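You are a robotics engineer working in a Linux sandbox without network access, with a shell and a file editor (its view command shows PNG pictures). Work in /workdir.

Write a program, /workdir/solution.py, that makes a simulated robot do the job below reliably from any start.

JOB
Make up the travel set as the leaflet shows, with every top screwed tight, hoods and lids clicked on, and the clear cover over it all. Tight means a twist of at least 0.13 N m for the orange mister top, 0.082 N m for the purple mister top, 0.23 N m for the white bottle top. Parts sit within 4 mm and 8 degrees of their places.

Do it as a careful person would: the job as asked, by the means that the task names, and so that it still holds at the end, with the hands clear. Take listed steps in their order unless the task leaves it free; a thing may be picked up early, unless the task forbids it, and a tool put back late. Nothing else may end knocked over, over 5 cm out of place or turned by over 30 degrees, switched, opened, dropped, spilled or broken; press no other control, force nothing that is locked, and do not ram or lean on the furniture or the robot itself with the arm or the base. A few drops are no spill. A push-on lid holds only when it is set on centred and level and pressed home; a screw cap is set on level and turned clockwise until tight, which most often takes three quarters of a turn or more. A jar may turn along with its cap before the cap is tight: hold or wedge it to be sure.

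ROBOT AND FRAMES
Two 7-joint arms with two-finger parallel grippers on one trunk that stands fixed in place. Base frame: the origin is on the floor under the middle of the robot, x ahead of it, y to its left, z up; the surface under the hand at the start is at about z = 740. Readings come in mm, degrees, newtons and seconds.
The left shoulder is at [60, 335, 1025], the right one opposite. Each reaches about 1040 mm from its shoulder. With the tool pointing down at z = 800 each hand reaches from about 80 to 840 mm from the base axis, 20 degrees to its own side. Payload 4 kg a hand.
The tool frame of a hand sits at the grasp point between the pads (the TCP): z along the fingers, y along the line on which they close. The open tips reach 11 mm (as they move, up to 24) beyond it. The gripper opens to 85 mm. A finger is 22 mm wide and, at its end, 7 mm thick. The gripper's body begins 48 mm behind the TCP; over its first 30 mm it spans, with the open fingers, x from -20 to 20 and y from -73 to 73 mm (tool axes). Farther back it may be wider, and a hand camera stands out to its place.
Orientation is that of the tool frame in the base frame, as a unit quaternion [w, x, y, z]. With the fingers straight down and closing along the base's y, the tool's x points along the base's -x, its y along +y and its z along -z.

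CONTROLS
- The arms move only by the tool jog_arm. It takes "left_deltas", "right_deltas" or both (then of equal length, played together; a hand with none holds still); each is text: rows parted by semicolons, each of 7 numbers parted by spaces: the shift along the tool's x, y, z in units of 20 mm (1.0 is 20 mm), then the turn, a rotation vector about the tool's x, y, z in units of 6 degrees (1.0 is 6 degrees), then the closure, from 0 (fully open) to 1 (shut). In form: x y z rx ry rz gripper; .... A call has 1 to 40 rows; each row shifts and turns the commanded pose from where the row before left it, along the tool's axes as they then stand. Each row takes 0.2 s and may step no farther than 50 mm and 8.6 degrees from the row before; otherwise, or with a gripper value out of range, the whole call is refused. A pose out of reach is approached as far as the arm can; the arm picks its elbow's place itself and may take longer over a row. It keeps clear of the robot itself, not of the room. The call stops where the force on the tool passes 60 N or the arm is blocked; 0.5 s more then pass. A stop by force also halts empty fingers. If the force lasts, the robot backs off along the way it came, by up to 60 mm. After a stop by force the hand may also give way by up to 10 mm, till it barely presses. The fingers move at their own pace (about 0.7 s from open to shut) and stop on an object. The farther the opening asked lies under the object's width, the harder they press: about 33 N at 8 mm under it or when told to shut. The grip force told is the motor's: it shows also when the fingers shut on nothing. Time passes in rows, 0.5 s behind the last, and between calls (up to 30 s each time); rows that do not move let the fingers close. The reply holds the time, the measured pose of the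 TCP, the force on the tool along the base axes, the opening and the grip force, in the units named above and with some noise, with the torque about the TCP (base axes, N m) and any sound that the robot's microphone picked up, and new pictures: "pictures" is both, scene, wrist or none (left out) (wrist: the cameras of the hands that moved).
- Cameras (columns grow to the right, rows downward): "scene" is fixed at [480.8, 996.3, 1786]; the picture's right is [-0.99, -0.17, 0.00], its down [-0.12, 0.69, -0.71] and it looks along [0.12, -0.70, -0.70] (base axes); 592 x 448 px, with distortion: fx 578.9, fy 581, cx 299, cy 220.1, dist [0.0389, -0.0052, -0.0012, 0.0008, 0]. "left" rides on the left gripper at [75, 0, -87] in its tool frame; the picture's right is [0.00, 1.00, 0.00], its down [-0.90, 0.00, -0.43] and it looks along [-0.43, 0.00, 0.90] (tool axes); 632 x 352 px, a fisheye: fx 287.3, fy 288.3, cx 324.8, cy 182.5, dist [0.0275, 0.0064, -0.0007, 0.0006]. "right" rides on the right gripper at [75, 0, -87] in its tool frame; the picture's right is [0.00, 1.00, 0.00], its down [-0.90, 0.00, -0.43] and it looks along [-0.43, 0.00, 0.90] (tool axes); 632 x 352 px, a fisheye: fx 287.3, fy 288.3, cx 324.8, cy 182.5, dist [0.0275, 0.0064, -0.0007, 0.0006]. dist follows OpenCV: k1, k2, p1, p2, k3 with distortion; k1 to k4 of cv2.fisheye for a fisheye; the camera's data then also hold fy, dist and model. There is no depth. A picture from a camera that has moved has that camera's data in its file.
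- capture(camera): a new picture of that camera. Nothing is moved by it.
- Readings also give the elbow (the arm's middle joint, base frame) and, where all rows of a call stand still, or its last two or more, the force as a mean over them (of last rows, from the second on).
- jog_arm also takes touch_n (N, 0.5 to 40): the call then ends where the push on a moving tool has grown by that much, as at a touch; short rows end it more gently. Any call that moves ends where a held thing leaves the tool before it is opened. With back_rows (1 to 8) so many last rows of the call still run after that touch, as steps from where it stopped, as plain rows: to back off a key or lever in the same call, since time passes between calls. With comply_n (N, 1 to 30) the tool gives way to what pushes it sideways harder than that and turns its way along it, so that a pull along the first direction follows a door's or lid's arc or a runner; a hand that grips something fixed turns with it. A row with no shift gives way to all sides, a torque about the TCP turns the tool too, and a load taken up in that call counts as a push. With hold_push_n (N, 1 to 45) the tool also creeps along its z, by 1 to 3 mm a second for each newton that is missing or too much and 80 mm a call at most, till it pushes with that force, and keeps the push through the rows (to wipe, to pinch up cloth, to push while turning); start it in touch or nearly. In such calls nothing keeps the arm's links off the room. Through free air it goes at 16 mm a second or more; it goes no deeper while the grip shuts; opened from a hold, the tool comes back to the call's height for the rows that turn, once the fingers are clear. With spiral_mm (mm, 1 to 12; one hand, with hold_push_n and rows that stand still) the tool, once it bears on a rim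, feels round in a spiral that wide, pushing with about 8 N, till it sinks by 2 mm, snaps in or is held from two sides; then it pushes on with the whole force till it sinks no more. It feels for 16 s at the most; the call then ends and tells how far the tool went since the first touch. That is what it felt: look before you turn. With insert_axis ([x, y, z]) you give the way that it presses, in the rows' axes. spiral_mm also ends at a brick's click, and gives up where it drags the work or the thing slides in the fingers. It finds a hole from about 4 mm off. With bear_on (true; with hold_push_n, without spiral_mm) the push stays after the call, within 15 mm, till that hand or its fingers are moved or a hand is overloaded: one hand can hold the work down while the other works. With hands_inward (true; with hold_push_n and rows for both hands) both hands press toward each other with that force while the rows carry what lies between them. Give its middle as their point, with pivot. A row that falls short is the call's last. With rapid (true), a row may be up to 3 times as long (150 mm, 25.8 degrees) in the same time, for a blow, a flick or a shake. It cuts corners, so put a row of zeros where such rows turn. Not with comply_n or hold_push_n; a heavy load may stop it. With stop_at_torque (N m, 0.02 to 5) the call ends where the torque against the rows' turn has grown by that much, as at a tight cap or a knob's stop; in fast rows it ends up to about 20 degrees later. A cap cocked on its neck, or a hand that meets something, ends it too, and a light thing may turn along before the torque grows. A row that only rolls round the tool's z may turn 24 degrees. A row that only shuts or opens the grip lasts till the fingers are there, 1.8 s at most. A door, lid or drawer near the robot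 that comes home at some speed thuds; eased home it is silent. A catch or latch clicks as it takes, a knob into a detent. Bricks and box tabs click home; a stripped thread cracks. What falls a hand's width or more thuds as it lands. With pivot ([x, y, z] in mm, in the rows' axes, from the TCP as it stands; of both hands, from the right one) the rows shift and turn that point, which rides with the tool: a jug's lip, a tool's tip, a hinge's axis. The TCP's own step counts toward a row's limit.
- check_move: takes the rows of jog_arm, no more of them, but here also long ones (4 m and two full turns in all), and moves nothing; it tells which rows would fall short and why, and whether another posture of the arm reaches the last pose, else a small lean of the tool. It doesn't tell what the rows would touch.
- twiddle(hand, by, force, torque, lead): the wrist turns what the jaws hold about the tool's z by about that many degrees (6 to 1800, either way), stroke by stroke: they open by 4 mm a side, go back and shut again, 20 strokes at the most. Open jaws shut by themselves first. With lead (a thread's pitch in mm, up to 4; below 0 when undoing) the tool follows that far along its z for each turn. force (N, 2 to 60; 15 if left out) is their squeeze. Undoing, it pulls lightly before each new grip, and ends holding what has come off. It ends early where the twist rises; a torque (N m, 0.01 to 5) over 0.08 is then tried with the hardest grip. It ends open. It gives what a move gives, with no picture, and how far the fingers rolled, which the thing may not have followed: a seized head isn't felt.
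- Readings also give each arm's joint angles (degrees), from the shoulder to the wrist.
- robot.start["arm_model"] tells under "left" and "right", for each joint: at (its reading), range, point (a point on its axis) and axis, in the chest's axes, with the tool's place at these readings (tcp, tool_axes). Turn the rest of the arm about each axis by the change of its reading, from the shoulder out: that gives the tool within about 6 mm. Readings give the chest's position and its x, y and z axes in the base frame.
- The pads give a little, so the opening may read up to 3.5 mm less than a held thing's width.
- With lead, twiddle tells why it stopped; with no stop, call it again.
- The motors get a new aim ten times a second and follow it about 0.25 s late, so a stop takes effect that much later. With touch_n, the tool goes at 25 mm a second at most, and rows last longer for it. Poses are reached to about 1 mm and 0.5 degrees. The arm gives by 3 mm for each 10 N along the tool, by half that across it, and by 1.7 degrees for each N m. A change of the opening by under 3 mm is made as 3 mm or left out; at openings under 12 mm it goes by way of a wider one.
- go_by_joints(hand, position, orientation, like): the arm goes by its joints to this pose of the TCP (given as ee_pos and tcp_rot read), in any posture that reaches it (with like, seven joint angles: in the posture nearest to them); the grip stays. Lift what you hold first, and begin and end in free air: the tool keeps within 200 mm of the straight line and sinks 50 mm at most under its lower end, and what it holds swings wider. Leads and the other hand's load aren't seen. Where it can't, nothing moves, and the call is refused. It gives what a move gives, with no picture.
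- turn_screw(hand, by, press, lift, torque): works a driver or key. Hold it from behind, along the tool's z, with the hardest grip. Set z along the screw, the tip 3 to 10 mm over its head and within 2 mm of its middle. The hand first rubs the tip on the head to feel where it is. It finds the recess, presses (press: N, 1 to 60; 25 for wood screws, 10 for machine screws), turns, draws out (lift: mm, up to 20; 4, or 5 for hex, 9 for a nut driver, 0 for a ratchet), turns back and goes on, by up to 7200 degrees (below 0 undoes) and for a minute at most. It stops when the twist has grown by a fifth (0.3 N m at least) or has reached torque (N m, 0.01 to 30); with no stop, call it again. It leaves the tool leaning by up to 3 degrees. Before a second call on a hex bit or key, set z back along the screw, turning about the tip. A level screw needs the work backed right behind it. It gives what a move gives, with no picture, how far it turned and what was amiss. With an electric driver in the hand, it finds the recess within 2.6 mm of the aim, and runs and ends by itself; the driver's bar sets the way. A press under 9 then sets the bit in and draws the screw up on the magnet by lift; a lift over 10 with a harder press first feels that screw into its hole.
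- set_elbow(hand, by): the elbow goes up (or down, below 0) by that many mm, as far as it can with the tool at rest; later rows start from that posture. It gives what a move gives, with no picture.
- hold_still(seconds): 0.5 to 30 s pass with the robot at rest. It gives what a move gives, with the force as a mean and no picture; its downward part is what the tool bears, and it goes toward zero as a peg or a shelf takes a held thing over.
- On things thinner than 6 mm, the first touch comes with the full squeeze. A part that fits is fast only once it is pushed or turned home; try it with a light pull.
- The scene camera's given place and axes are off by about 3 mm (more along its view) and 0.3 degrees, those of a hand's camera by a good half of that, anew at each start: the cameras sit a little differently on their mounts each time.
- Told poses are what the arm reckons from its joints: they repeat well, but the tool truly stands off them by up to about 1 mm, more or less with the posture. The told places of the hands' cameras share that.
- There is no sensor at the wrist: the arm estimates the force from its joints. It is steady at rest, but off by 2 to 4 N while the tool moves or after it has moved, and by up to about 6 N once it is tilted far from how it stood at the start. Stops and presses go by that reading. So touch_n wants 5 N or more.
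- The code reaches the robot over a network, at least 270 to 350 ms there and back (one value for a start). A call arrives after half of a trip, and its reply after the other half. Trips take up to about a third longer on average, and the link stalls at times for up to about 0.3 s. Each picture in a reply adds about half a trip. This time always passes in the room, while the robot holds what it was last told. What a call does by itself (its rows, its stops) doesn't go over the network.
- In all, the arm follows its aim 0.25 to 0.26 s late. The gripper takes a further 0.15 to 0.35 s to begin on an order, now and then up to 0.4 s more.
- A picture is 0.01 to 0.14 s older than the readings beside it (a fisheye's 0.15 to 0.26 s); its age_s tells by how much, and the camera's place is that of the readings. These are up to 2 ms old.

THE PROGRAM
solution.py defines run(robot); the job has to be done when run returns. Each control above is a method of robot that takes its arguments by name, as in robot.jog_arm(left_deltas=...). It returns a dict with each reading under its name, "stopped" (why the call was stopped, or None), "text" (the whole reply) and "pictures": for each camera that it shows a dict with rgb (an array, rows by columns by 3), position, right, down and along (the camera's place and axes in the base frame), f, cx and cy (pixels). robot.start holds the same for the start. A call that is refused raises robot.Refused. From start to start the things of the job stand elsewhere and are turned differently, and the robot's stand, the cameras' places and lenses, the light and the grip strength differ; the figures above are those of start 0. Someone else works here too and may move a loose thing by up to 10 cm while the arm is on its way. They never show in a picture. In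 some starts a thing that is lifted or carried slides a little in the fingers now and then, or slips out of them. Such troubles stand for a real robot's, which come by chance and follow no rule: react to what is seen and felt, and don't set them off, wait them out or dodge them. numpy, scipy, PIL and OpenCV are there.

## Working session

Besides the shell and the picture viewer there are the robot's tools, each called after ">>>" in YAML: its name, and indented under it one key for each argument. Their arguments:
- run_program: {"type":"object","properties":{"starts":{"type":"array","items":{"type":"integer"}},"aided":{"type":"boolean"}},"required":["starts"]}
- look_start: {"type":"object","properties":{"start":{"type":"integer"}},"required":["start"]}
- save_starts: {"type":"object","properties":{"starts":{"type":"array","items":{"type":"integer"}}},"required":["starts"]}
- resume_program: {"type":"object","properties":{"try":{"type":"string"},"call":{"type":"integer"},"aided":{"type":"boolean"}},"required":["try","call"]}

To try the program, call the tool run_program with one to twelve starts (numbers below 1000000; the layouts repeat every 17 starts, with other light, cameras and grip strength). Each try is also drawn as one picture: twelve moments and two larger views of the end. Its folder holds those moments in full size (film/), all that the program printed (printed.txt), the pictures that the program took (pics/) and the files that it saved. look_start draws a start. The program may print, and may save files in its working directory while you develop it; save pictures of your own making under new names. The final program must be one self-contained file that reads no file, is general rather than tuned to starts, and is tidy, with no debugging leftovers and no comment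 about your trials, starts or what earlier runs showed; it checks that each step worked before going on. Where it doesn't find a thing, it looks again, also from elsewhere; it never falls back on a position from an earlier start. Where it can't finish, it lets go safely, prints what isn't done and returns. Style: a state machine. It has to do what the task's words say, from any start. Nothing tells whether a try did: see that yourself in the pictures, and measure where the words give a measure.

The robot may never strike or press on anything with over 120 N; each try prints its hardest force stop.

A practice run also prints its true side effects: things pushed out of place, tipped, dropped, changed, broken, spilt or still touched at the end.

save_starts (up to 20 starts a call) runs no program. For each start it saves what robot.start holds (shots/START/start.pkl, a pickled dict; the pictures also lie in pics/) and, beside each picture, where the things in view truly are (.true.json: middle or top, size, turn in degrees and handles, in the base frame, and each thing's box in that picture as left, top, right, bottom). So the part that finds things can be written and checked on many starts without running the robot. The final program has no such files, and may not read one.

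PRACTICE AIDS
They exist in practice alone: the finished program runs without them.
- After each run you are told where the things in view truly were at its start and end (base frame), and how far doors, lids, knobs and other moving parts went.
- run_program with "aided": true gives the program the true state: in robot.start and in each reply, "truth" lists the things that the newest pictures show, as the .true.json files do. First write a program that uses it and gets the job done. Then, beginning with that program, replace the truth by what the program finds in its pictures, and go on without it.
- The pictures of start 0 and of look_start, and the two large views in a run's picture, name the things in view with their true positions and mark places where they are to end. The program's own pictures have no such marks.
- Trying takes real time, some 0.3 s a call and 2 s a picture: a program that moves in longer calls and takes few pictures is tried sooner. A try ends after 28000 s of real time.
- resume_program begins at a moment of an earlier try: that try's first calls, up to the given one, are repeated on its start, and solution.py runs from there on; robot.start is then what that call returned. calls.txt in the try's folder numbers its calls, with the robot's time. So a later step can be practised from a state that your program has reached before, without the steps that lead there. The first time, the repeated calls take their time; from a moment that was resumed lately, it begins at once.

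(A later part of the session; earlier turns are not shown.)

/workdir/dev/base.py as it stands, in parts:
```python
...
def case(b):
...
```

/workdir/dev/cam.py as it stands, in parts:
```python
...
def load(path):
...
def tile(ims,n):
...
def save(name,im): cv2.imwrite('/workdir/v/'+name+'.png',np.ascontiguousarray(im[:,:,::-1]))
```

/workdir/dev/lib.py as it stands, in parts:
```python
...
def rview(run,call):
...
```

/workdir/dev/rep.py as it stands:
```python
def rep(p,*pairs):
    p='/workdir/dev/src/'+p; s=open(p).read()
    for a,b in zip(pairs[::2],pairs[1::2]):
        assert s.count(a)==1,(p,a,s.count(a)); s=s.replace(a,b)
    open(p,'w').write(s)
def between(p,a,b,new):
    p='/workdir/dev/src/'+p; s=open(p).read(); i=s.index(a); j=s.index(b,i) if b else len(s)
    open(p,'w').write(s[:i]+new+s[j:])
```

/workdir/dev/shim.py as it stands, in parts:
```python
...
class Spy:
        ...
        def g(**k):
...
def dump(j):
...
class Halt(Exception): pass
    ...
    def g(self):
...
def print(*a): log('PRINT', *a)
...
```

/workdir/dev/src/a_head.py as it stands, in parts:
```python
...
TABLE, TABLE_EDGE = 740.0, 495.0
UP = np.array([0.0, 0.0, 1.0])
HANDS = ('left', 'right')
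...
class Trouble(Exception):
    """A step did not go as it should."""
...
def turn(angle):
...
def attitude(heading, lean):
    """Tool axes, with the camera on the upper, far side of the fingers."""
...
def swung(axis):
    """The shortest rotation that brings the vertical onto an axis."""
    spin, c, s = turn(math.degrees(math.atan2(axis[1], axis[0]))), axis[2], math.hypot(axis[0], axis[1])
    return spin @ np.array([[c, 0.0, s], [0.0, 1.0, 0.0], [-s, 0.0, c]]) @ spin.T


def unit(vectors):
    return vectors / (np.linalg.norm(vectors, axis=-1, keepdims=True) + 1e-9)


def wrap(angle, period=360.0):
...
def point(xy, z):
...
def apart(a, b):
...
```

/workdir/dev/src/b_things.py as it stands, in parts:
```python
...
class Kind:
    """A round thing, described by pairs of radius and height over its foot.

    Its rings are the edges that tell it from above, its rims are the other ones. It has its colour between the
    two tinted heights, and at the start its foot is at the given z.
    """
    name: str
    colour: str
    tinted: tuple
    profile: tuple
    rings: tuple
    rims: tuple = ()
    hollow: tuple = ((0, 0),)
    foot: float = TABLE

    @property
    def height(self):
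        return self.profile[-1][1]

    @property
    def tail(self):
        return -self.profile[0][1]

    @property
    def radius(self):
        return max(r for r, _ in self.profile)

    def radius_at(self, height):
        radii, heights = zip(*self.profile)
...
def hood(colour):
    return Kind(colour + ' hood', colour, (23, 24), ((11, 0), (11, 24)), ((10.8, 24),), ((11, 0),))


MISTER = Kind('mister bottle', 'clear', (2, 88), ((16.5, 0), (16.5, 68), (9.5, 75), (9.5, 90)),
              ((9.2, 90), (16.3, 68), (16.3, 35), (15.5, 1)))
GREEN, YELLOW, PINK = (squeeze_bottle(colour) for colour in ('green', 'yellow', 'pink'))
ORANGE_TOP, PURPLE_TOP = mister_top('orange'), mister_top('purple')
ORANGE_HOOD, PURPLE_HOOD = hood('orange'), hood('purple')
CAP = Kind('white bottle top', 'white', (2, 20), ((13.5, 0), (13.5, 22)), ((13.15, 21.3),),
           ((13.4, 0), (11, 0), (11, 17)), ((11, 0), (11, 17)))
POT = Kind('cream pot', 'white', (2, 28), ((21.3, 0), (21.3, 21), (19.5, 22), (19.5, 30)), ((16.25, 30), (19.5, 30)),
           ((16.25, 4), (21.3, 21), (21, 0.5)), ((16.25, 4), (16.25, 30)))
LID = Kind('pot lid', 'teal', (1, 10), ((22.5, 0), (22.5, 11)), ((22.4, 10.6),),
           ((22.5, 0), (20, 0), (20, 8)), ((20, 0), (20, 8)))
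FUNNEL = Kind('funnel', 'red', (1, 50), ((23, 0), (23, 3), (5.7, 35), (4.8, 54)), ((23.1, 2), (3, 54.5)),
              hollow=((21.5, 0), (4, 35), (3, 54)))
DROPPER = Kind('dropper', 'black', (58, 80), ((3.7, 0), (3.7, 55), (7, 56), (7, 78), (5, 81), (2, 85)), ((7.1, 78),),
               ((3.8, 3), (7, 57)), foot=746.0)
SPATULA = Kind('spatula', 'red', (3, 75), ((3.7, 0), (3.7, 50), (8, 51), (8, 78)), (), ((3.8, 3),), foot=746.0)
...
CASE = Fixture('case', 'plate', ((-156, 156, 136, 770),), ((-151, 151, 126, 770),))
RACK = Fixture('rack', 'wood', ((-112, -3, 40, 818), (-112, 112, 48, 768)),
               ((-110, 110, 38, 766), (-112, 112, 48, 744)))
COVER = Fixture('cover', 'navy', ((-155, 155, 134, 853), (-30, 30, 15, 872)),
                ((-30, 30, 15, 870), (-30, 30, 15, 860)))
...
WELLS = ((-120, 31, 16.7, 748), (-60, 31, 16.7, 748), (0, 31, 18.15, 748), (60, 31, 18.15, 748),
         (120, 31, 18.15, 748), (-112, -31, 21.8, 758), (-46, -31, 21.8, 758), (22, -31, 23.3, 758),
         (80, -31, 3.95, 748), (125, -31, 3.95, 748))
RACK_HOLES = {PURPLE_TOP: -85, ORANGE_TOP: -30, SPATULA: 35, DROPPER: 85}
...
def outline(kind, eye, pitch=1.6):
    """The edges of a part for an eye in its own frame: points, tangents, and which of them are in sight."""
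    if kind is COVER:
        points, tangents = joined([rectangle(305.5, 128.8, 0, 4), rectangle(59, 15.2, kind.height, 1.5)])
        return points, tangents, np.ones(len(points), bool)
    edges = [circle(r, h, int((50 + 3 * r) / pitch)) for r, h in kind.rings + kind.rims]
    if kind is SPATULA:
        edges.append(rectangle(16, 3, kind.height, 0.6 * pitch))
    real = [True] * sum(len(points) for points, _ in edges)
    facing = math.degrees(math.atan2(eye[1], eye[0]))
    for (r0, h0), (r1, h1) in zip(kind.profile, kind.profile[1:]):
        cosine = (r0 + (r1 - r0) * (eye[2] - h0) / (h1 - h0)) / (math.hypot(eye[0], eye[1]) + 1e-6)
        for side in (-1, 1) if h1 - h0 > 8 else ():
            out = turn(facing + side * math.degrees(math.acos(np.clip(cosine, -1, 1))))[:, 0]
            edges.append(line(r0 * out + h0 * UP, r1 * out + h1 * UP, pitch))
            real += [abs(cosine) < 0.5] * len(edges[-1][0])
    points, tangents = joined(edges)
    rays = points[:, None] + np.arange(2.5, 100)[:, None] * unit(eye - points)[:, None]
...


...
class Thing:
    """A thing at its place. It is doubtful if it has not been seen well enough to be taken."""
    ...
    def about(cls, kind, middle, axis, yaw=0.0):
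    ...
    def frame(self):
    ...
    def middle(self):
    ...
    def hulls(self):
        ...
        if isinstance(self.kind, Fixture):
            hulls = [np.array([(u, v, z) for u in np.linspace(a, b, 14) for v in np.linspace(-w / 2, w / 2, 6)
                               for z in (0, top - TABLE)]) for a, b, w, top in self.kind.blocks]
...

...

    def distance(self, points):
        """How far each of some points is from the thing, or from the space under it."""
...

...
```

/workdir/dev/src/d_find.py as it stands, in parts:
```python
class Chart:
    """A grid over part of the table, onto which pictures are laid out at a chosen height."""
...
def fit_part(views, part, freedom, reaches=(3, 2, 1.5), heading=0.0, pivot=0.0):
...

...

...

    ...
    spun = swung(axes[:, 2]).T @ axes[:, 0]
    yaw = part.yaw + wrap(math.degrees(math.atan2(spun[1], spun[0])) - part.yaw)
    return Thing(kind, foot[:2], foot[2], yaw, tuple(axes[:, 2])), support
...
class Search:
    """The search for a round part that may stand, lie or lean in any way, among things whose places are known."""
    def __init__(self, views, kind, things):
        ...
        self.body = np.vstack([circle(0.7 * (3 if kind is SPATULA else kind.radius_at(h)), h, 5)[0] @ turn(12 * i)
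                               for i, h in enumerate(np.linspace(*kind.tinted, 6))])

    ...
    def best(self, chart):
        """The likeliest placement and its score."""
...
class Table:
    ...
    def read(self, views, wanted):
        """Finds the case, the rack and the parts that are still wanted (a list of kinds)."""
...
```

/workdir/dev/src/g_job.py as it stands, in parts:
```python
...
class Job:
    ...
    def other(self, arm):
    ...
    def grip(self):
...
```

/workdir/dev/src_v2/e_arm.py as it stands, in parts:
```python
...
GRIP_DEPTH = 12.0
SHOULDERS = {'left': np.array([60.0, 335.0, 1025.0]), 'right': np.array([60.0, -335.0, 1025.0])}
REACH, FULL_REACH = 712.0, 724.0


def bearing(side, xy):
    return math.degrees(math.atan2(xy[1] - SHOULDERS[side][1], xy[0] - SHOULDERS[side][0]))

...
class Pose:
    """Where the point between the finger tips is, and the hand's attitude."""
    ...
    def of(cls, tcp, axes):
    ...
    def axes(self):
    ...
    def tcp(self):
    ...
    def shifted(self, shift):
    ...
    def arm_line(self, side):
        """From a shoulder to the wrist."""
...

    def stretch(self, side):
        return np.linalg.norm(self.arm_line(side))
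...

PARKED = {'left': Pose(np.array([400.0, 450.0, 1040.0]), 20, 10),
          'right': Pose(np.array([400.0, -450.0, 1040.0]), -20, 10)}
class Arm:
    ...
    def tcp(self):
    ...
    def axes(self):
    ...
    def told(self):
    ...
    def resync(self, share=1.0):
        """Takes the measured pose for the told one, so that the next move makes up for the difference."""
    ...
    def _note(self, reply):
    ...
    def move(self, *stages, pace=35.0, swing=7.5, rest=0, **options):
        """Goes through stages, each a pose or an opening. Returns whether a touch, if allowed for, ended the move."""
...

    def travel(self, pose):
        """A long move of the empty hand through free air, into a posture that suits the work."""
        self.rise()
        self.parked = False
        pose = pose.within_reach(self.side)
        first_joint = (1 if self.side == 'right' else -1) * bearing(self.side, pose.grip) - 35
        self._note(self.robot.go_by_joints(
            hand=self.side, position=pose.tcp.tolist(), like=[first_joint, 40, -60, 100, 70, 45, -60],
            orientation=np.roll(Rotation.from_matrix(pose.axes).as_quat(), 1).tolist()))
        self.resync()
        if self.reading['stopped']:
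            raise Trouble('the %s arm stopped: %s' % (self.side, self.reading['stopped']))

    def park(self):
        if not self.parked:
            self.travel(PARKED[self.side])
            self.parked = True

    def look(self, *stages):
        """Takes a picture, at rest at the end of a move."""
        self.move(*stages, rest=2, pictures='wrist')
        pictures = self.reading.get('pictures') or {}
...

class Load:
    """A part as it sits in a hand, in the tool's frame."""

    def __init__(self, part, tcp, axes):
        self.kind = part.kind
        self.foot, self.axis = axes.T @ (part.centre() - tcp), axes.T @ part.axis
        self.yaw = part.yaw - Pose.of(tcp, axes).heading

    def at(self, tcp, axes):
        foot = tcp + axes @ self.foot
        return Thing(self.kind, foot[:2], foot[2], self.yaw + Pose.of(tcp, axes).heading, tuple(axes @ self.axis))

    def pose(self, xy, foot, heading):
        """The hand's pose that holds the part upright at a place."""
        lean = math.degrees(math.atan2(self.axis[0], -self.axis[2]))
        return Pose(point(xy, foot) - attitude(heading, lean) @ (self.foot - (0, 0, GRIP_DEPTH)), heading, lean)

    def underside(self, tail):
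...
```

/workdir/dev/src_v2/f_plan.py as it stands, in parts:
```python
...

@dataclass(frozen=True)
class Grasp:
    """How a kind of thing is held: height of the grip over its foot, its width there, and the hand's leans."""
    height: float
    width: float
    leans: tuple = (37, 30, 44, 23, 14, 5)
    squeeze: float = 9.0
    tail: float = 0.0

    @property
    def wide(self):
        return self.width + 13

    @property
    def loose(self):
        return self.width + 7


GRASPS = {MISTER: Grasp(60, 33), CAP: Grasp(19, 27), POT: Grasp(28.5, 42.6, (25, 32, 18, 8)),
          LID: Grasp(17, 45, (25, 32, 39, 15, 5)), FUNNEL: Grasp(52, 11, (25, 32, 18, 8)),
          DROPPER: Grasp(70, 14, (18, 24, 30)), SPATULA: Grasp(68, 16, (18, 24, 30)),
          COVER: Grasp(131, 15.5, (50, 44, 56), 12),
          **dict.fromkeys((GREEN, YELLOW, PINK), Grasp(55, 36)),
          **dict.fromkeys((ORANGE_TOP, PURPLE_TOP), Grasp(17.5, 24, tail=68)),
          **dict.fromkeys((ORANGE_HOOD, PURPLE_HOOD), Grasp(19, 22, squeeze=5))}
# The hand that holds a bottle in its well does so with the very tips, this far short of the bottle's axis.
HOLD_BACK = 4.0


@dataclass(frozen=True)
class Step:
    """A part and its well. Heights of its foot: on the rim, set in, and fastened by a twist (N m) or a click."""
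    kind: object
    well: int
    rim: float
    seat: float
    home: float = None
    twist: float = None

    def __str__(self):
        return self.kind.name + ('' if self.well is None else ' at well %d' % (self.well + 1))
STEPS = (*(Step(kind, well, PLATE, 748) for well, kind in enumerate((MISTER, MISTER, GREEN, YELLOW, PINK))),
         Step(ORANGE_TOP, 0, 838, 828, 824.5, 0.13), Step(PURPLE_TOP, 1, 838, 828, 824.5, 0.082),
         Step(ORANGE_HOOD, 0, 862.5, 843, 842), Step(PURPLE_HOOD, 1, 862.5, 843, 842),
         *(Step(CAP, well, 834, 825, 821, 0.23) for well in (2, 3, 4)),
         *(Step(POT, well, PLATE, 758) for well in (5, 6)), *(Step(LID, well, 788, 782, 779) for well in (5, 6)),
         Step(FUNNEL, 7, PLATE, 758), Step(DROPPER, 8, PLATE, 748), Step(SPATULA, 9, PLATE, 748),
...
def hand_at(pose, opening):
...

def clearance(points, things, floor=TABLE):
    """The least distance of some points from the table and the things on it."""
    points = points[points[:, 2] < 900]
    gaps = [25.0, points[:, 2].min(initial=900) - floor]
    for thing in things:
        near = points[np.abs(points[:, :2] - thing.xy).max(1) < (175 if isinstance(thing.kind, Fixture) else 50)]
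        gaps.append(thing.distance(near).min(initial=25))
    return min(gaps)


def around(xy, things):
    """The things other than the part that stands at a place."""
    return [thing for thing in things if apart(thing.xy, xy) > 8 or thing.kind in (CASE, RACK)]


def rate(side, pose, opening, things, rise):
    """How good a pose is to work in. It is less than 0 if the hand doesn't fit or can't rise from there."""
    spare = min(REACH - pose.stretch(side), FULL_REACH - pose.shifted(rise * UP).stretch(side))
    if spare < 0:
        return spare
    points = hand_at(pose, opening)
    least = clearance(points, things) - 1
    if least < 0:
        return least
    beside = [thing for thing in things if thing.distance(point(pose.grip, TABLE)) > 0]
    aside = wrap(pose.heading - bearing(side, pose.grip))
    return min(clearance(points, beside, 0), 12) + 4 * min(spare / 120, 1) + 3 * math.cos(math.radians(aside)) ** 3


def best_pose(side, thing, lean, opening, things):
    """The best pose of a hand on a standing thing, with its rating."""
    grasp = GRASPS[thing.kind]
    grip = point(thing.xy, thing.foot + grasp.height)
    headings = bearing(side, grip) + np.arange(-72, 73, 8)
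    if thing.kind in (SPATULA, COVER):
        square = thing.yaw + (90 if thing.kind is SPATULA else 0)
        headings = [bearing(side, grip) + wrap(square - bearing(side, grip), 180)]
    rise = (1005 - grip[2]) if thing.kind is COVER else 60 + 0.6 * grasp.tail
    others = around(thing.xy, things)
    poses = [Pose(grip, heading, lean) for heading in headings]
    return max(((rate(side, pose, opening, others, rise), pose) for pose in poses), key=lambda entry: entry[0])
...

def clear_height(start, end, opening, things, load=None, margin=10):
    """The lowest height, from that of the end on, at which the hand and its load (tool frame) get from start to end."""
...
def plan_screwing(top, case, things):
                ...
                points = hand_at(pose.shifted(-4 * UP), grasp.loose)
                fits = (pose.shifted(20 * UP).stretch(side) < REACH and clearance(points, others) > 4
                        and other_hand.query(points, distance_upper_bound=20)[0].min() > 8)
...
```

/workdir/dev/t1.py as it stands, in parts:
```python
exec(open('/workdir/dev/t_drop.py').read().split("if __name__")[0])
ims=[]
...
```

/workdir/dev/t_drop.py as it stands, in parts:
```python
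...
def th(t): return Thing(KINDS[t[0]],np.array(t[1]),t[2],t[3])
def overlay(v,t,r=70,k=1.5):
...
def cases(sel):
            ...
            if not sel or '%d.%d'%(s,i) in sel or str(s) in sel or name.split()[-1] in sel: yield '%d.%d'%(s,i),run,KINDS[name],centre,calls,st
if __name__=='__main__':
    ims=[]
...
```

```bash
cd /workdir/dev; cat > p.py <<'EOF'
exec(open('/workdir/dev/rep.py').read())
rep('b_things.py',"colour, (23, 24), ((11, 0)","colour, (4, 24, 24), ((11, 0)",
"""It has its colour between the
    two tinted heights, and at the start its foot is at the given z.""","""It has its colour from the
    first to the last of the tinted heights, and at the start its foot is at the given z.""",
"np.linspace(a, b, 14) for v in np.linspace(-w / 2, w / 2, 6)","np.linspace(a, b, 20) for v in np.linspace(-w / 2, w / 2, 9)",
"""    @property
    def top(self):""","""    @property
    def tilt(self):
        return math.degrees(math.atan2(math.hypot(*self.axis[:2]), self.axis[2]))

    @property
    def top(self):""",
"""    @property
    def upright(self):
        return self.axis[2] > 0.998

""","""    @property
    def upright(self):
        return self.tilt < 3

""",
"""    def distance(self, points):""","""    def resting(self, level):
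        \"\"\"The same thing, with its lowest point at a level.\"\"\"
        return replace(self, foot=self.foot + level - self.surface()[:, 2].min())

    def distance(self, points):""")
rep('d_find.py',"for i, h in enumerate(np.linspace(*kind.tinted, 6))])","for i, h in enumerate(np.quantile(kind.tinted, np.linspace(0, 1, 6)))])")

rep('e_arm.py',"REACH, FULL_REACH = 712.0, 724.0\n","REACH, FULL_REACH, UPPER_ARM, FOREARM, WRIST_BEND = 712.0, 724.0, 420.0, 314.0, 108.0\n")
between('e_arm.py','    def stretch(self, side):','PARKED =','''    def spare(self, side, reach=REACH):
        """How much is left of an arm's range here. It is less than 0 if the arm can't take this pose."""
        line = self.arm_line(side)
        length = np.linalg.norm(line)
        at_wrist = math.acos(np.clip((FOREARM ** 2 + length ** 2 - UPPER_ARM ** 2) / (2 * FOREARM * length), -1, 1))
        bend = math.degrees(math.acos(self.axes[:, 2] @ unit(line)) - at_wrist)
        return min(reach - length, 2 * (length - 300), 4 * (WRIST_BEND - bend))

    def within_reach(self, side):
        """The same pose, leaned forward and drawn toward the shoulder as far as need be."""
        pose = replace(self, lean=max(self.lean, min(0.0, 0.4 * (self.grip[2] - 960))))
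        x, y, z = pose.arm_line(side)
        share = min(1.0, math.sqrt(REACH ** 2 - z ** 2) / math.hypot(x, y))
        return pose.shifted((share - 1) * np.array([x, y, 0.0]))


''')
between('e_arm.py','    def travel(self, pose):','    def park(self):','''    def travel(self, pose):
        """A long move through free air, into a posture that suits the work."""
        self.rise()
        self.parked = False
        pose = pose.within_reach(self.side)
        first_joint = (1 if self.side == 'right' else -1) * bearing(self.side, pose.grip) - 35
        for _ in range(4):
            try:
                self._note(self.robot.go_by_joints(
                    hand=self.side, position=pose.tcp.tolist(), like=[first_joint, 40, -60, 100, 70, 45, -60],
                    orientation=np.roll(Rotation.from_matrix(pose.axes).as_quat(), 1).tolist()))
                break
            except self.robot.Refused:
                self.move(self.told.toward(PARKED[self.side], 0.3).within_reach(self.side))
        else:
            raise Trouble('the %s arm finds no way' % self.side)
        self.resync()
        if self.reading['stopped']:
            raise Trouble('the %s arm stopped: %s' % (self.side, self.reading['stopped']))

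''')
between('e_arm.py','class Load:',None,'''class Load:
    """A part as it sits in a hand, in the tool's frame."""

    def __init__(self, part, tcp, axes):
        self.kind, self.surface = part.kind, (part.surface() - tcp) @ axes
        self.foot, self.axis = axes.T @ (part.centre() - tcp), axes.T @ part.axis
        self.yaw = part.yaw - Pose.of(tcp, axes).heading

    def at(self, tcp, axes):
        foot = tcp + axes @ self.foot
        return Thing(self.kind, foot[:2], foot[2], self.yaw + Pose.of(tcp, axes).heading, tuple(axes @ self.axis))

    def pose(self, xy, foot, heading, axis=UP):
        """The hand's pose that holds the part at a place."""
        lean = wrap(math.degrees(math.atan2(self.axis[0], -self.axis[2])) - pitch_of(axis, heading))
        return Pose(point(xy, foot) - attitude(heading, lean) @ (self.foot - (0, 0, GRIP_DEPTH)), heading, lean)
''')
rep('a_head.py','def unit(vectors):','''def pitch_of(axis, heading):
    """How far an axis leans from the vertical toward a heading."""
    return math.degrees(math.atan2(turn(heading)[:, 0] @ axis, axis[2]))


def azimuth(vector):
    return math.degrees(math.atan2(vector[1], vector[0]))


def unit(vectors):''',"turn(math.degrees(math.atan2(axis[1], axis[0]))), axis[2]","turn(azimuth(axis)), axis[2]")
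rep('b_things.py',"facing = math.degrees(math.atan2(eye[1], eye[0]))","facing = azimuth(eye)")
rep('d_find.py',"wrap(math.degrees(math.atan2(spun[1], spun[0])) - part.yaw)","wrap(azimuth(spun) - part.yaw)")
rep('e_arm.py',"return math.degrees(math.atan2(xy[1] - SHOULDERS[side][1], xy[0] - SHOULDERS[side][0]))","return azimuth(xy[:2] - SHOULDERS[side][:2])")

between('f_plan.py','@dataclass(frozen=True)\nclass Grasp:','# The hand that holds','''@dataclass(frozen=True)
class Hold:
    """How a part sits in a hand.

    With the part upright the hand has this lean, and the point between its tips is at this height over the
    part's foot and this far short of its axis.
    """
    lean: float
    height: float
    short: float = 0.0

    def pose(self, thing, heading):
        pitch = pitch_of(thing.axis, heading)
        return Pose(thing.centre(self.height) - self.short * attitude(heading, -pitch)[:, 0], heading, wrap(self.lean - pitch))

    def contact(self, span):
        """The length along which the pads touch a stretch of the part."""
        heights = np.arange(*span) + 0.5
        x, _, z = attitude(0, self.lean).T @ (np.full_like(heights, self.short), 0 * heights, heights - self.height)
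        return np.count_nonzero((np.abs(x) < 10.5) & (z < 10.5) & (z > -26))


@dataclass(frozen=True)
class Grasp:
    """How a kind of thing is taken.

    It has its width over a span of heights. Standing, it is gripped at one height and with one of the leans.
    Set down at one of the tilts it stands, falls onto its foot, or lies.
    """
    width: float
    span: tuple
    height: float
    leans: tuple = (37, 30, 44, 23, 14, 5)
    tilts: tuple = (0, 90)
    squeeze: float = 9.0

    @property
    def wide(self):
        return self.width + 13

    @property
    def loose(self):
        return self.width + 7

    @property
    def usual(self):
        """The holds for a standing part, each with its merit."""
        return [(-1.5 * rank, Hold(lean, self.height)) for rank, lean in enumerate(self.leans)]

    @property
    def possible(self):
        """All holds in which the pads have enough of the part, each with its merit."""
        low, high = self.span
        heights = np.linspace(low - 6, high + 6, 7)
        holds = [Hold(*values) for values in itertools.product(range(-175, 180, 10), heights, np.linspace(-10, 10, 7))]
        return [(min(hold.contact(self.span), 20) / 3 - abs(hold.height - (low + high) / 2) / 12, hold)
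                for hold in holds if hold.contact(self.span) >= 6]


GRASPS = {MISTER: Grasp(33, (4, 66), 60), CAP: Grasp(27, (0, 22), 19, tilts=(0, 20, 90)),
          POT: Grasp(42.6, (0, 21), 28.5, (25, 32, 18, 8), (0, 25, 90)),
          LID: Grasp(45, (0, 11), 17, (25, 32, 39, 15, 5), (0, 45, 65, 90)),
          FUNNEL: Grasp(11, (36, 54), 52, (25, 32, 18, 8), (0, 35, 110)),
          DROPPER: Grasp(14, (57, 78), 70, (18, 24, 30), (90,)), SPATULA: Grasp(16, (53, 78), 68, (18, 24, 30), (90,)),
          COVER: Grasp(15.5, (115, 131), 131, (50, 44, 56), (0,), 12),
          **dict.fromkeys((GREEN, YELLOW, PINK), Grasp(36, (4, 62), 55)),
          **dict.fromkeys((ORANGE_TOP, PURPLE_TOP), Grasp(24, (0, 16), 17.5, tilts=(90,))),
          **dict.fromkeys((ORANGE_HOOD, PURPLE_HOOD), Grasp(22, (0, 24), 19, tilts=(0, 15, 90), squeeze=5))}
''')
between('f_plan.py','def clearance(','def clear_height(','''def clearance(points, things, floor=TABLE):
    """The least distance of some points from the table and the things on it."""
    points = points[(points[:, 2] < 900) & (points[:, 0] > TABLE_EDGE - 25)]
    gaps = [25.0, points[:, 2].min(initial=900) - floor]
    for thing in things:
        reach = 175 if isinstance(thing.kind, Fixture) else 50 if thing.upright else 125
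        near = points[np.abs(points[:, :2] - thing.xy).max(1) < reach]
        if len(near) and min(gaps) > 0:
            gaps.append(thing.distance(near).min())
    return min(gaps)


def around(xy, things):
    """The things other than the part that stands at a place."""
    return [thing for thing in things if apart(thing.xy, xy) > 8 or thing.kind in (CASE, RACK)]


def headings(side, thing):
    """The headings of a hand whose fingers close squarely on a thing."""
    toward = bearing(side, thing.xy)
    if thing.kind in (SPATULA, COVER) and thing.tilt < 45:
        options = thing.yaw + np.array((90, 270) if thing.kind is SPATULA else (0, 180))
    elif thing.upright:
        options = toward + np.arange(-72, 73, 8)
    else:
        turns = np.arange(0, 360, 10)
        options = azimuth(thing.axis) + turns[np.abs(np.sin(np.radians(turns))) * math.hypot(*thing.axis[:2]) < 0.14]
    return [toward + aside for aside in wrap(options - toward) if abs(aside) <= 100]


def rate(side, pose, opening, thing, others):
    """How good a pose on a thing is to work in. It is less than 0 if the hand doesn't fit or can't rise from there."""
    rise = 1005 - pose.grip[2] if thing.kind is COVER else 60 + 0.6 * thing.kind.tail
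    spare = min(pose.spare(side), pose.shifted(rise * UP).spare(side, FULL_REACH))
    if spare < 0 or not -46 < pose.lean < 71:
        return -1
    points = hand_at(pose, opening)
    if clearance(points, others if thing.kind is COVER else [thing] + others) < 1:
        return -1
    beside = [other for other in others if other.distance(point(pose.grip, TABLE)) > 0]
    aside = wrap(pose.heading - bearing(side, pose.grip))
    return min(clearance(points, beside, 0), 12) + 4 * min(spare / 120, 1) + 3 * math.cos(math.radians(aside)) ** 3 + 1


def best_pose(side, thing, hold, opening, things):
    """The best pose of a hand with a hold on a thing, after its rating."""
    others = around(thing.xy, things)
    poses = [hold.pose(thing, heading) for heading in headings(side, thing)]
    return max([(-1, None)] + [(rate(side, pose, opening, thing, others), pose) for pose in poses], key=lambda entry: entry[0])


def ways_to_take(part, holds, things):
    """The best ways to take a part, two for each hand and lean: (rating, merit, side, hold, pose)."""
    ways = {}
    for side, (merit, hold) in itertools.product(HANDS, sorted(holds, key=lambda entry: -entry[0])):
        found = ways.setdefault((side, hold.lean), [])
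        if len(found) < 2:
            rating, pose = best_pose(side, part, hold, GRASPS[part.kind].wide, things)
            found += [(rating, merit, side, hold, pose)] * (rating >= 0)
    return [way for found in ways.values() for way in found]


@dataclass(frozen=True)
class Transfer:
    """A hand, its hold, its poses for taking a part and leaving it, and the spot for it if that is not its goal."""
    side: str
    hold: Hold
    take: Pose
    leave: Pose
    spot: Thing = None


def best_transfer(ways, end, things):
    """The best of some ways to take a part that also serves for leaving it as the end stands. None if there is none."""
    plans = []
    for first, merit, side, hold, take in ways:
        second, leave = best_pose(side, end, hold, GRASPS[end.kind].loose, things)
        if second >= 0:
            plans.append((min(first, second) + 0.3 * max(first, second) + merit, Transfer(side, hold, take, leave)))
    return max(plans, key=lambda plan: plan[0])[1] if plans else None


def direct_transfer(part, goal, things):
    """The transfer that takes a part to its goal in one go, if there is one."""
    grasp = GRASPS[part.kind]
    plan = best_transfer(ways_to_take(part, grasp.usual, things), goal, things) if part.tilt < 20 else None
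    if plan is None and 0 not in grasp.tilts:
        holds = [(merit - hold.lean / 10, hold) for merit, hold in grasp.possible if 0 < hold.lean < 70]
        plan = best_transfer(ways_to_take(part, holds, things), goal, things)
    return plan


def free_spots(part, things, tilt=0.0):
    """The part, imagined with a tilt at the roomiest free places of the table's front, the best first."""
    spots = []
    for yaw in range(0, 360, 45) if tilt else (0, -45, -90) if part.kind is COVER else (0,):
        axis = turn(yaw) @ attitude(0, -tilt)[:, 2] * -1
        model = Thing.about(part.kind, np.zeros(3), axis, yaw).resting(TABLE)
        surface = model.surface()[::5]
        for xy in itertools.product(range(545, 700, 15), range(-330, 331, 30)):
            points = surface + point(xy, 30)
            room = min(points[:, 0].min() - TABLE_EDGE + 5, min(thing.distance(points * (1, 1, 0) + TABLE * UP).min() for thing in things))
            if room > (25 if tilt else 12):
                spots.append((min(room, 50) - 0.03 * apart(xy, part.xy), replace(model, xy=model.xy + xy)))
    return [spot for _, spot in sorted(spots, key=lambda entry: -entry[0])]


def plan_transfer(part, goal, things):
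    """Plans the next move of a part: to its goal, or else to a spot from which it gets nearer to that."""
    grasp = GRASPS[part.kind]
    plan = direct_transfer(part, goal, things)
    if plan:
        return plan
    holds = grasp.usual if part.kind is COVER else grasp.usual + grasp.possible
    ways = ways_to_take(part, holds, things)
    for tilt in grasp.tilts if ways else ():
        for spot in free_spots(part, things, tilt)[:40]:
            plan = best_transfer(ways, spot, things)
            if plan is None:
                continue
            standing = Thing(part.kind, spot.middle[:2], TABLE, spot.yaw)
            if tilt < 90 or 0 not in grasp.tilts:
                onward = direct_transfer(standing if tilt < 90 else spot, goal, things)
            else:
                onward = best_transfer(ways_to_take(spot, holds, things), standing, things)
            if onward:
                return replace(plan, spot=spot)
    raise Trouble('no hand has room or reach for the ' + part.kind.name)


''')
rep('f_plan.py',"pose.shifted(20 * UP).stretch(side) < REACH and","pose.shifted(20 * UP).spare(side) > 0 and")
EOF
python p.py; cat t_plan.py; cat > t_ladder.py <<'EOF'
exec(open('/workdir/dev/t_drop.py').read().split("if __name__")[0])
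import os
P=pickle.load(open('drops.pkl','rb')) if os.path.exists('drops.pkl') else {}
for tag,run,kind,centre,calls,st in cases(sys.argv[1:]):
    things=[th(st['case']),th(st['rack'])]+[th(t) for t in st['loose']]
    if tag not in P:
        t,sc=Search([rview(run,c) for c,_ in calls],kind,things).best(Chart.around(centre,70,4)); P[tag]=(t.xy,t.foot,t.axis,sc); pickle.dump(P,open('drops.pkl','wb'))
    xy,foot,axis,sc=P[tag]; part=Thing(kind,xy,foot,0,axis)
    if sc<0.1 or part.surface()[:,2].min()>800: continue
    low=part.surface()[:,2].min()
    if part.tilt<12 or part.tilt>168: part=Thing.about(kind,part.middle,UP*np.sign(axis[2]))
    if low<743: part=part.resting(TABLE)
    step=[s for s in STEPS if s.kind is kind][0]; case=things[0]; t0=time.time()
    things+= [Thing(s.kind,case.at(*WELLS[s.well][:2]),s.seat) for s in STEPS[:STEPS.index(step)] if s.well!=step.well or True]
    things=[t for t in things if t.kind in (CASE,RACK,COVER) or t.foot>741 and t.kind not in RACK_HOLES or t.kind not in [s.kind for s in STEPS[:STEPS.index(step)]] or apart(t.xy,case.xy)<130 and t.foot>820]
    goal=Thing(kind,case.at(*WELLS[step.well][:2]),step.seat,case.yaw); out='%s %s t%.0f z%.0f (%.0f,%.0f):'%(tag,kind.name[:8],part.tilt,low,*part.middle[:2])
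    if part.tilt<20 and low<743 and 0 in GRASPS[kind].tilts: continue
    for n in range(4):
        try: p=plan_transfer(part,goal,things)
        except Trouble: out+=' FAIL'; break
        out+=' [%s L%.0f c%d %.0f/%.0f>%.0f/%.0f t%s]'%(p.side[0],p.hold.lean,p.hold.contact(GRASPS[kind].span),p.take.heading,p.take.lean,p.leave.heading,p.leave.lean,p.spot and round(p.spot.tilt))
        if not p.spot: break
        part=p.spot if p.spot.tilt>80 else Thing(kind,p.spot.middle[:2])
        if part.upright: break
    print(out,'%.0fs'%(time.time()-t0),flush=True)
EOF
timeout 550 python t_ladder.py 5
```

```text
exec(open('/workdir/dev/lib.py').read())
import time
for s in map(int,sys.argv[1:]):
    W=[t for t in world(s) if t.xy[0]<850]; case=W[0]; loose=W[2:]; out=[]; t0=time.time()
    for st in STEPS:
        c=[t for t in loose if t.kind is st.kind]
        if not c: out.append('-'); continue
        part=c[0]; goal=Thing(st.kind,case.xy if st.well is None else case.at(*WELLS[st.well][:2]),st.seat,case.yaw)
        try:
            side,a,b=plan_transfer(part,goal,W); g=GRASPS[st.kind]
            oa=[o for o in W if apart(o.xy,part.xy)>8 or o.kind in (CASE,RACK)]; ob=[o for o in W if apart(o.xy,goal.xy)>8 or o.kind in (CASE,RACK)]
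            txt='%s%d %d/%d c%.0f/%.0f'%(side[0],a.lean,a.heading,b.heading,clearance(hand_at(a,g.wide),oa),clearance(hand_at(b,g.loose),ob))
        except Trouble as e: txt='FAIL'
        loose.remove(part); W.remove(part); W.append(goal)
        if st.twist:
            try:
                side,a,b,h,hold=plan_screwing(goal,case,W); txt+=' [%s%d %d..%d h%d/%d]'%(side[0],a.lean,a.heading,b.heading,hold.heading,hold.lean)
            except Trouble: txt+=' [FAIL]'
        if st.home: goal.foot=st.home
        out.append(st.kind.name[:3]+' '+txt)
    print(s,'%.0fs'%(time.time()-t0),'; '.join(out))Traceback (most recent call last):
  File "/workdir/dev/t_ladder.py", line 19, in <module>
    try: p=plan_transfer(part,goal,things)
           ~~~~~~~~~~~~~^^^^^^^^^^^^^^^^^^
  File "<string>", line 1350, in plan_transfer
  File "<string>", line 1325, in direct_transfer
  File "<string>", line 1298, in ways_to_take
TypeError: can't multiply sequence by non-int of type 'numpy.bool'
```

```bash
cd /workdir/dev; cat > p.py <<'EOF'
exec(open('/workdir/dev/rep.py').read())
rep('f_plan.py',"            found += [(rating, merit, side, hold, pose)] * (rating >= 0)\n","            if rating >= 0:\n                found.append((rating, merit, side, hold, pose))\n")
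between('f_plan.py',"        axis = turn(yaw) @ attitude(0","            if room >",'''        model = Thing.about(part.kind, np.zeros(3), -attitude(yaw, -tilt)[:, 2], yaw).resting(TABLE)
        shadow = model.surface()[::5] * (1, 1, 0)
        for xy in itertools.product(range(545, 700, 15), range(-330, 331, 30)):
            points = shadow + point(xy, TABLE)
            room = min(points[:, 0].min() - TABLE_EDGE + 5, *(thing.distance(points).min() for thing in things))
''')
EOF
python p.py; (timeout 570 python t_ladder.py 5 6 > /tmp/a.txt 2>&1 & sleep 100; timeout 470 python t_ladder.py 7 8 > /tmp/b.txt 2>&1; wait); cat /tmp/a.txt /tmp/b.txt
```

```text
5.0 mister b t0 z770 (680,7): [l L37 c19 -28/37>-14/37 tNone] 1s
5.1 orange m t88 z765 (737,30): FAIL 2s
5.2 orange h t88 z738 (702,-154): [r L85 c21 -32/-3>0/70 t15] 6s
5.5 cream po t89 z740 (642,154): [l L-45 c21 -6/44>-100/-20 t25] 7s
5.6 pot lid t180 z737 (759,255): FAIL 30s
5.7 dropper t88 z741 (859,-275): [r L115 c10 6/27>-90/25 t90] [r L65 c10 -90/-25>25/65 tNone] 4s
5.8 spatula t91 z737 (720,-165): [r L105 c8 18/14>90/15 t90] [r L65 c10 90/-25>-6/65 tNone] 4s
5.9 purple m t88 z763 (729,-95): FAIL 2s
5.11 yellow b t0 z771 (673,-50): [r L37 c20 25/37>40/37 tNone] 1s
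5.12 pot lid t180 z741 (759,255): FAIL 32s
5.13 cream po t89 z741 (646,191): [l L-35 c21 -1/54>-80/-10 t25] 8s
5.14 pink bot t89 z739 (607,-168): [r L-25 c28 89/64>-44/-25 t0] 1s
6.0 mister b t0 z769 (703,-27): [l L37 c19 -29/37>-15/37 tNone] 1s
6.1 orange m t94 z738 (766,-148): FAIL 2s
6.2 orange h t88 z736 (686,-310): [r L105 c7 12/17>90/15 t90] [r L65 c17 90/-25>40/65 t0] 12s
6.4 green bo t90 z740 (572,-76): [r L-95 c21 124/-5>-90/-5 t90] [r L65 c23 90/-25>-31/65 t0] 11s
6.5 pot lid t180 z740 (605,217): FAIL 50s
6.6 funnel t15 z761 (618,96): [r L25 c14 39/38>29/25 tNone] 1s
6.7 spatula t89 z737 (656,-153): [r L-85 c21 4/4>-90/5 t90] [r L65 c10 90/-25>5/65 tNone] 6s
6.8 purple m t123 z739 (760,92): [l L135 c8 -14/12>-90/45 t90] [l L65 c16 -90/-25>-12/65 tNone] 4s
6.9 white bo t0 z770 (664,-69): [r L37 c16 24/37>29/37 tNone] 1s
6.10 yellow b t49 z737 (635,-96): [r L65 c23 9/16>60/65 t0] 3s
6.11 pot lid t180 z737 (742,218): FAIL 19s
6.12 white bo t91 z739 (663,-164): [r L-55 c10 -29/36>110/-36 t20] 4s
6.13 mister b t0 z772 (704,-28): [l L37 c19 -29/37>-15/37 tNone] 0s
7.0 mister b t0 z769 (674,-77): [l L37 c19 -34/37>-13/37 tNone] 1s
7.1 orange m t89 z741 (825,15): FAIL 1s
7.2 orange h t0 z769 (742,38): [r L44 c20 21/44>19/44 tNone] 0s
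7.4 green bo t89 z770 (715,-25): [r L135 c24 -28/46>90/45 t90] [r L65 c23 90/-25>-15/65 t0] 9s
7.5 pot lid t180 z740 (743,278): FAIL 31s
7.6 purple m t153 z745 (749,47): FAIL 6s
7.7 purple h t90 z741 (782,-222): FAIL 1s
7.8 white bo t92 z740 (556,-239): [r L55 c19 38/-37>-37/55 t0] 2s
7.12 pink bot t89 z769 (670,-26): [r L115 c24 -17/26>90/25 t90] [r L65 c23 90/-25>7/65 t0] 6s
7.13 mister b t0 z772 (673,-79): [l L37 c19 -34/37>-13/37 tNone] 0s
8.0 mister b t0 z771 (673,-23): [l L37 c19 -30/37>-15/37 tNone] 2s
8.1 orange m t80 z747 (863,64): [r L-45 c16 28/35>90/45 t90] [l L65 c12 -90/-25>-15/65 tNone] 5s
8.2 orange h t91 z768 (671,-51): [r L105 c7 -20/14>90/15 t90] [r L65 c17 90/-25>57/65 t0] 21s
8.3 white bo t0 z770 (623,-90): [r L37 c16 23/37>30/37 tNone] 2s
8.4 green bo t0 z769 (664,50): [r L37 c20 32/37>38/37 tNone] 1s
8.5 pot lid t0 z770 (643,180): [l L25 c6 -87/25>-18/25 tNone] 1s
8.6 funnel t109 z740 (591,197): [l L-45 c10 62/64>-79/-45 t0] 3s
8.7 dropper t88 z740 (632,-235): [r L-95 c16 52/-7>-90/-5 t90] [r L65 c10 90/-25>11/65 tNone] 8s
8.8 spatula t0 z738 (759,-273): [r L5 c22 90/5>-1/5 tNone] 0s
8.9 purple m t92 z740 (777,-151): FAIL 1s
8.10 purple h t28 z738 (724,-297): [r L37 c18 -19/64>6/37 t0] 2s
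8.12 pot lid t0 z770 (643,180): [l L25 c6 -87/25>-18/25 tNone] 1s
8.13 cream po t0 z769 (618,76): [l L25 c4 -25/25>-18/25 tNone] 1s
8.15 mister b t0 z770 (673,-23): [l L37 c19 -30/37>-15/37 tNone] 0s
```

```bash
cd /workdir/dev; cat > t1.py <<'EOF'
exec(open('/workdir/dev/t_drop.py').read().split("if __name__")[0])
P=pickle.load(open('drops.pkl','rb')); ims=[]
for tag,run,kind,centre,calls,st in cases(['6.1','7.1','8.9','7.7','7.5','6.5']):
    things=[th(st['case']),th(st['rack'])]+[th(t) for t in st['loose']]
    if tag not in P: t,sc=Search([rview(run,c) for c,_ in calls],kind,things).best(Chart.around(centre,70,4)); P[tag]=(t.xy,t.foot,t.axis,sc)
    xy,foot,axis,sc=P[tag]; part=Thing(kind,xy,foot,0,axis)
    if kind is LID: part=Thing.about(kind,part.middle,-UP)
    part=part.resting(TABLE); g=GRASPS[kind]
    W=ways_to_take(part,g.possible,things); print(tag,len(g.possible),sorted({(w[2][0],w[3].lean,round(w[4].lean)) for w in W}))
    ims.append(overlay(rview(run,calls[2][0]),part,100,1.5))
    if kind is LID:
        for tilt in g.tilts:
            S=free_spots(part,things,tilt)[:40]; print(tilt,len(S),sum(best_transfer(W,s,things) is not None for s in S[:16]),[ (s.middle[:2].round().tolist(),s.yaw) for s in S[:5]])
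        s=S[0]; W=ways_to_take(s,g.possible,things); print(sorted({(w[2][0],w[3].lean,round(w[4].lean)) for w in W}))
save('a',tile(ims,6))
EOF
python t1.py
```

```text
6.1 1400 []
6.5 1364 [('l', -175, 5), ('l', -165, 15), ('l', -155, 25), ('l', -145, 35), ('l', -135, 45), ('l', 145, -35), ('l', 155, -25), ('l', 165, -15), ('l', 175, -5), ('r', -165, 15), ('r', -155, 25), ('r', -145, 35), ('r', -135, 45)]
0 40 0 [([560.0, 60.0], 0), ([560.0, 30.0], 0), ([560.0, 90.0], 0), ([560.0, 120.0], 0), ([665.0, 270.0], 0)]
45 40 0 [([560.0, 90.0], 0), ([560.0, 90.0], 180), ([560.0, 90.0], 315), ([560.0, 90.0], 45), ([560.0, 60.0], 0)]
65 40 0 [([665.0, 270.0], 0), ([665.0, 270.0], 180), ([560.0, 90.0], 0), ([560.0, 90.0], 135), ([560.0, 90.0], 180)]
90 40 5 [([665.0, 270.0], 0), ([665.0, 270.0], 180), ([560.0, 90.0], 0), ([560.0, 90.0], 180), ([560.0, 90.0], 225)]
[('l', 75, -15), ('l', 85, -5), ('l', 95, 5), ('l', 105, 15), ('l', 115, 25), ('l', 125, 35), ('l', 135, 45), ('l', 145, 55), ('r', 135, 45), ('r', 145, 55)]
7.1 1400 []
7.5 1364 [('l', -165, 15), ('l', -155, 25), ('l', -145, 35), ('l', -135, 45), ('l', 145, -35), ('l', 155, -25), ('l', 165, -15), ('l', 175, -5), ('r', -135, 45)]
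0 40 0 [([605.0, 120.0], 0), ([590.0, 90.0], 0), ([575.0, 90.0], 0), ([590.0, 60.0], 0), ([575.0, 60.0], 0)]
45 40 0 [([620.0, 180.0], 0), ([620.0, 180.0], 315), ([620.0, 180.0], 135), ([605.0, 120.0], 0), ([605.0, 120.0], 45)]
65 40 0 [([620.0, 180.0], 0), ([620.0, 180.0], 135), ([620.0, 180.0], 180), ([620.0, 180.0], 315), ([620.0, 150.0], 0)]
90 40 5 [([620.0, 180.0], 0), ([620.0, 180.0], 135), ([620.0, 180.0], 180), ([620.0, 180.0], 315), ([620.0, 150.0], 0)]
[('l', 65, -25), ('l', 75, -15), ('l', 85, -5), ('l', 95, 5), ('l', 105, 15), ('l', 115, 25), ('l', 125, 35), ('l', 135, 45), ('l', 145, 55), ('r', 105, 15), ('r', 115, 25), ('r', 125, 35), ('r', 135, 45), ('r', 145, 55)]
7.7 1424 []
8.9 1400 []
```

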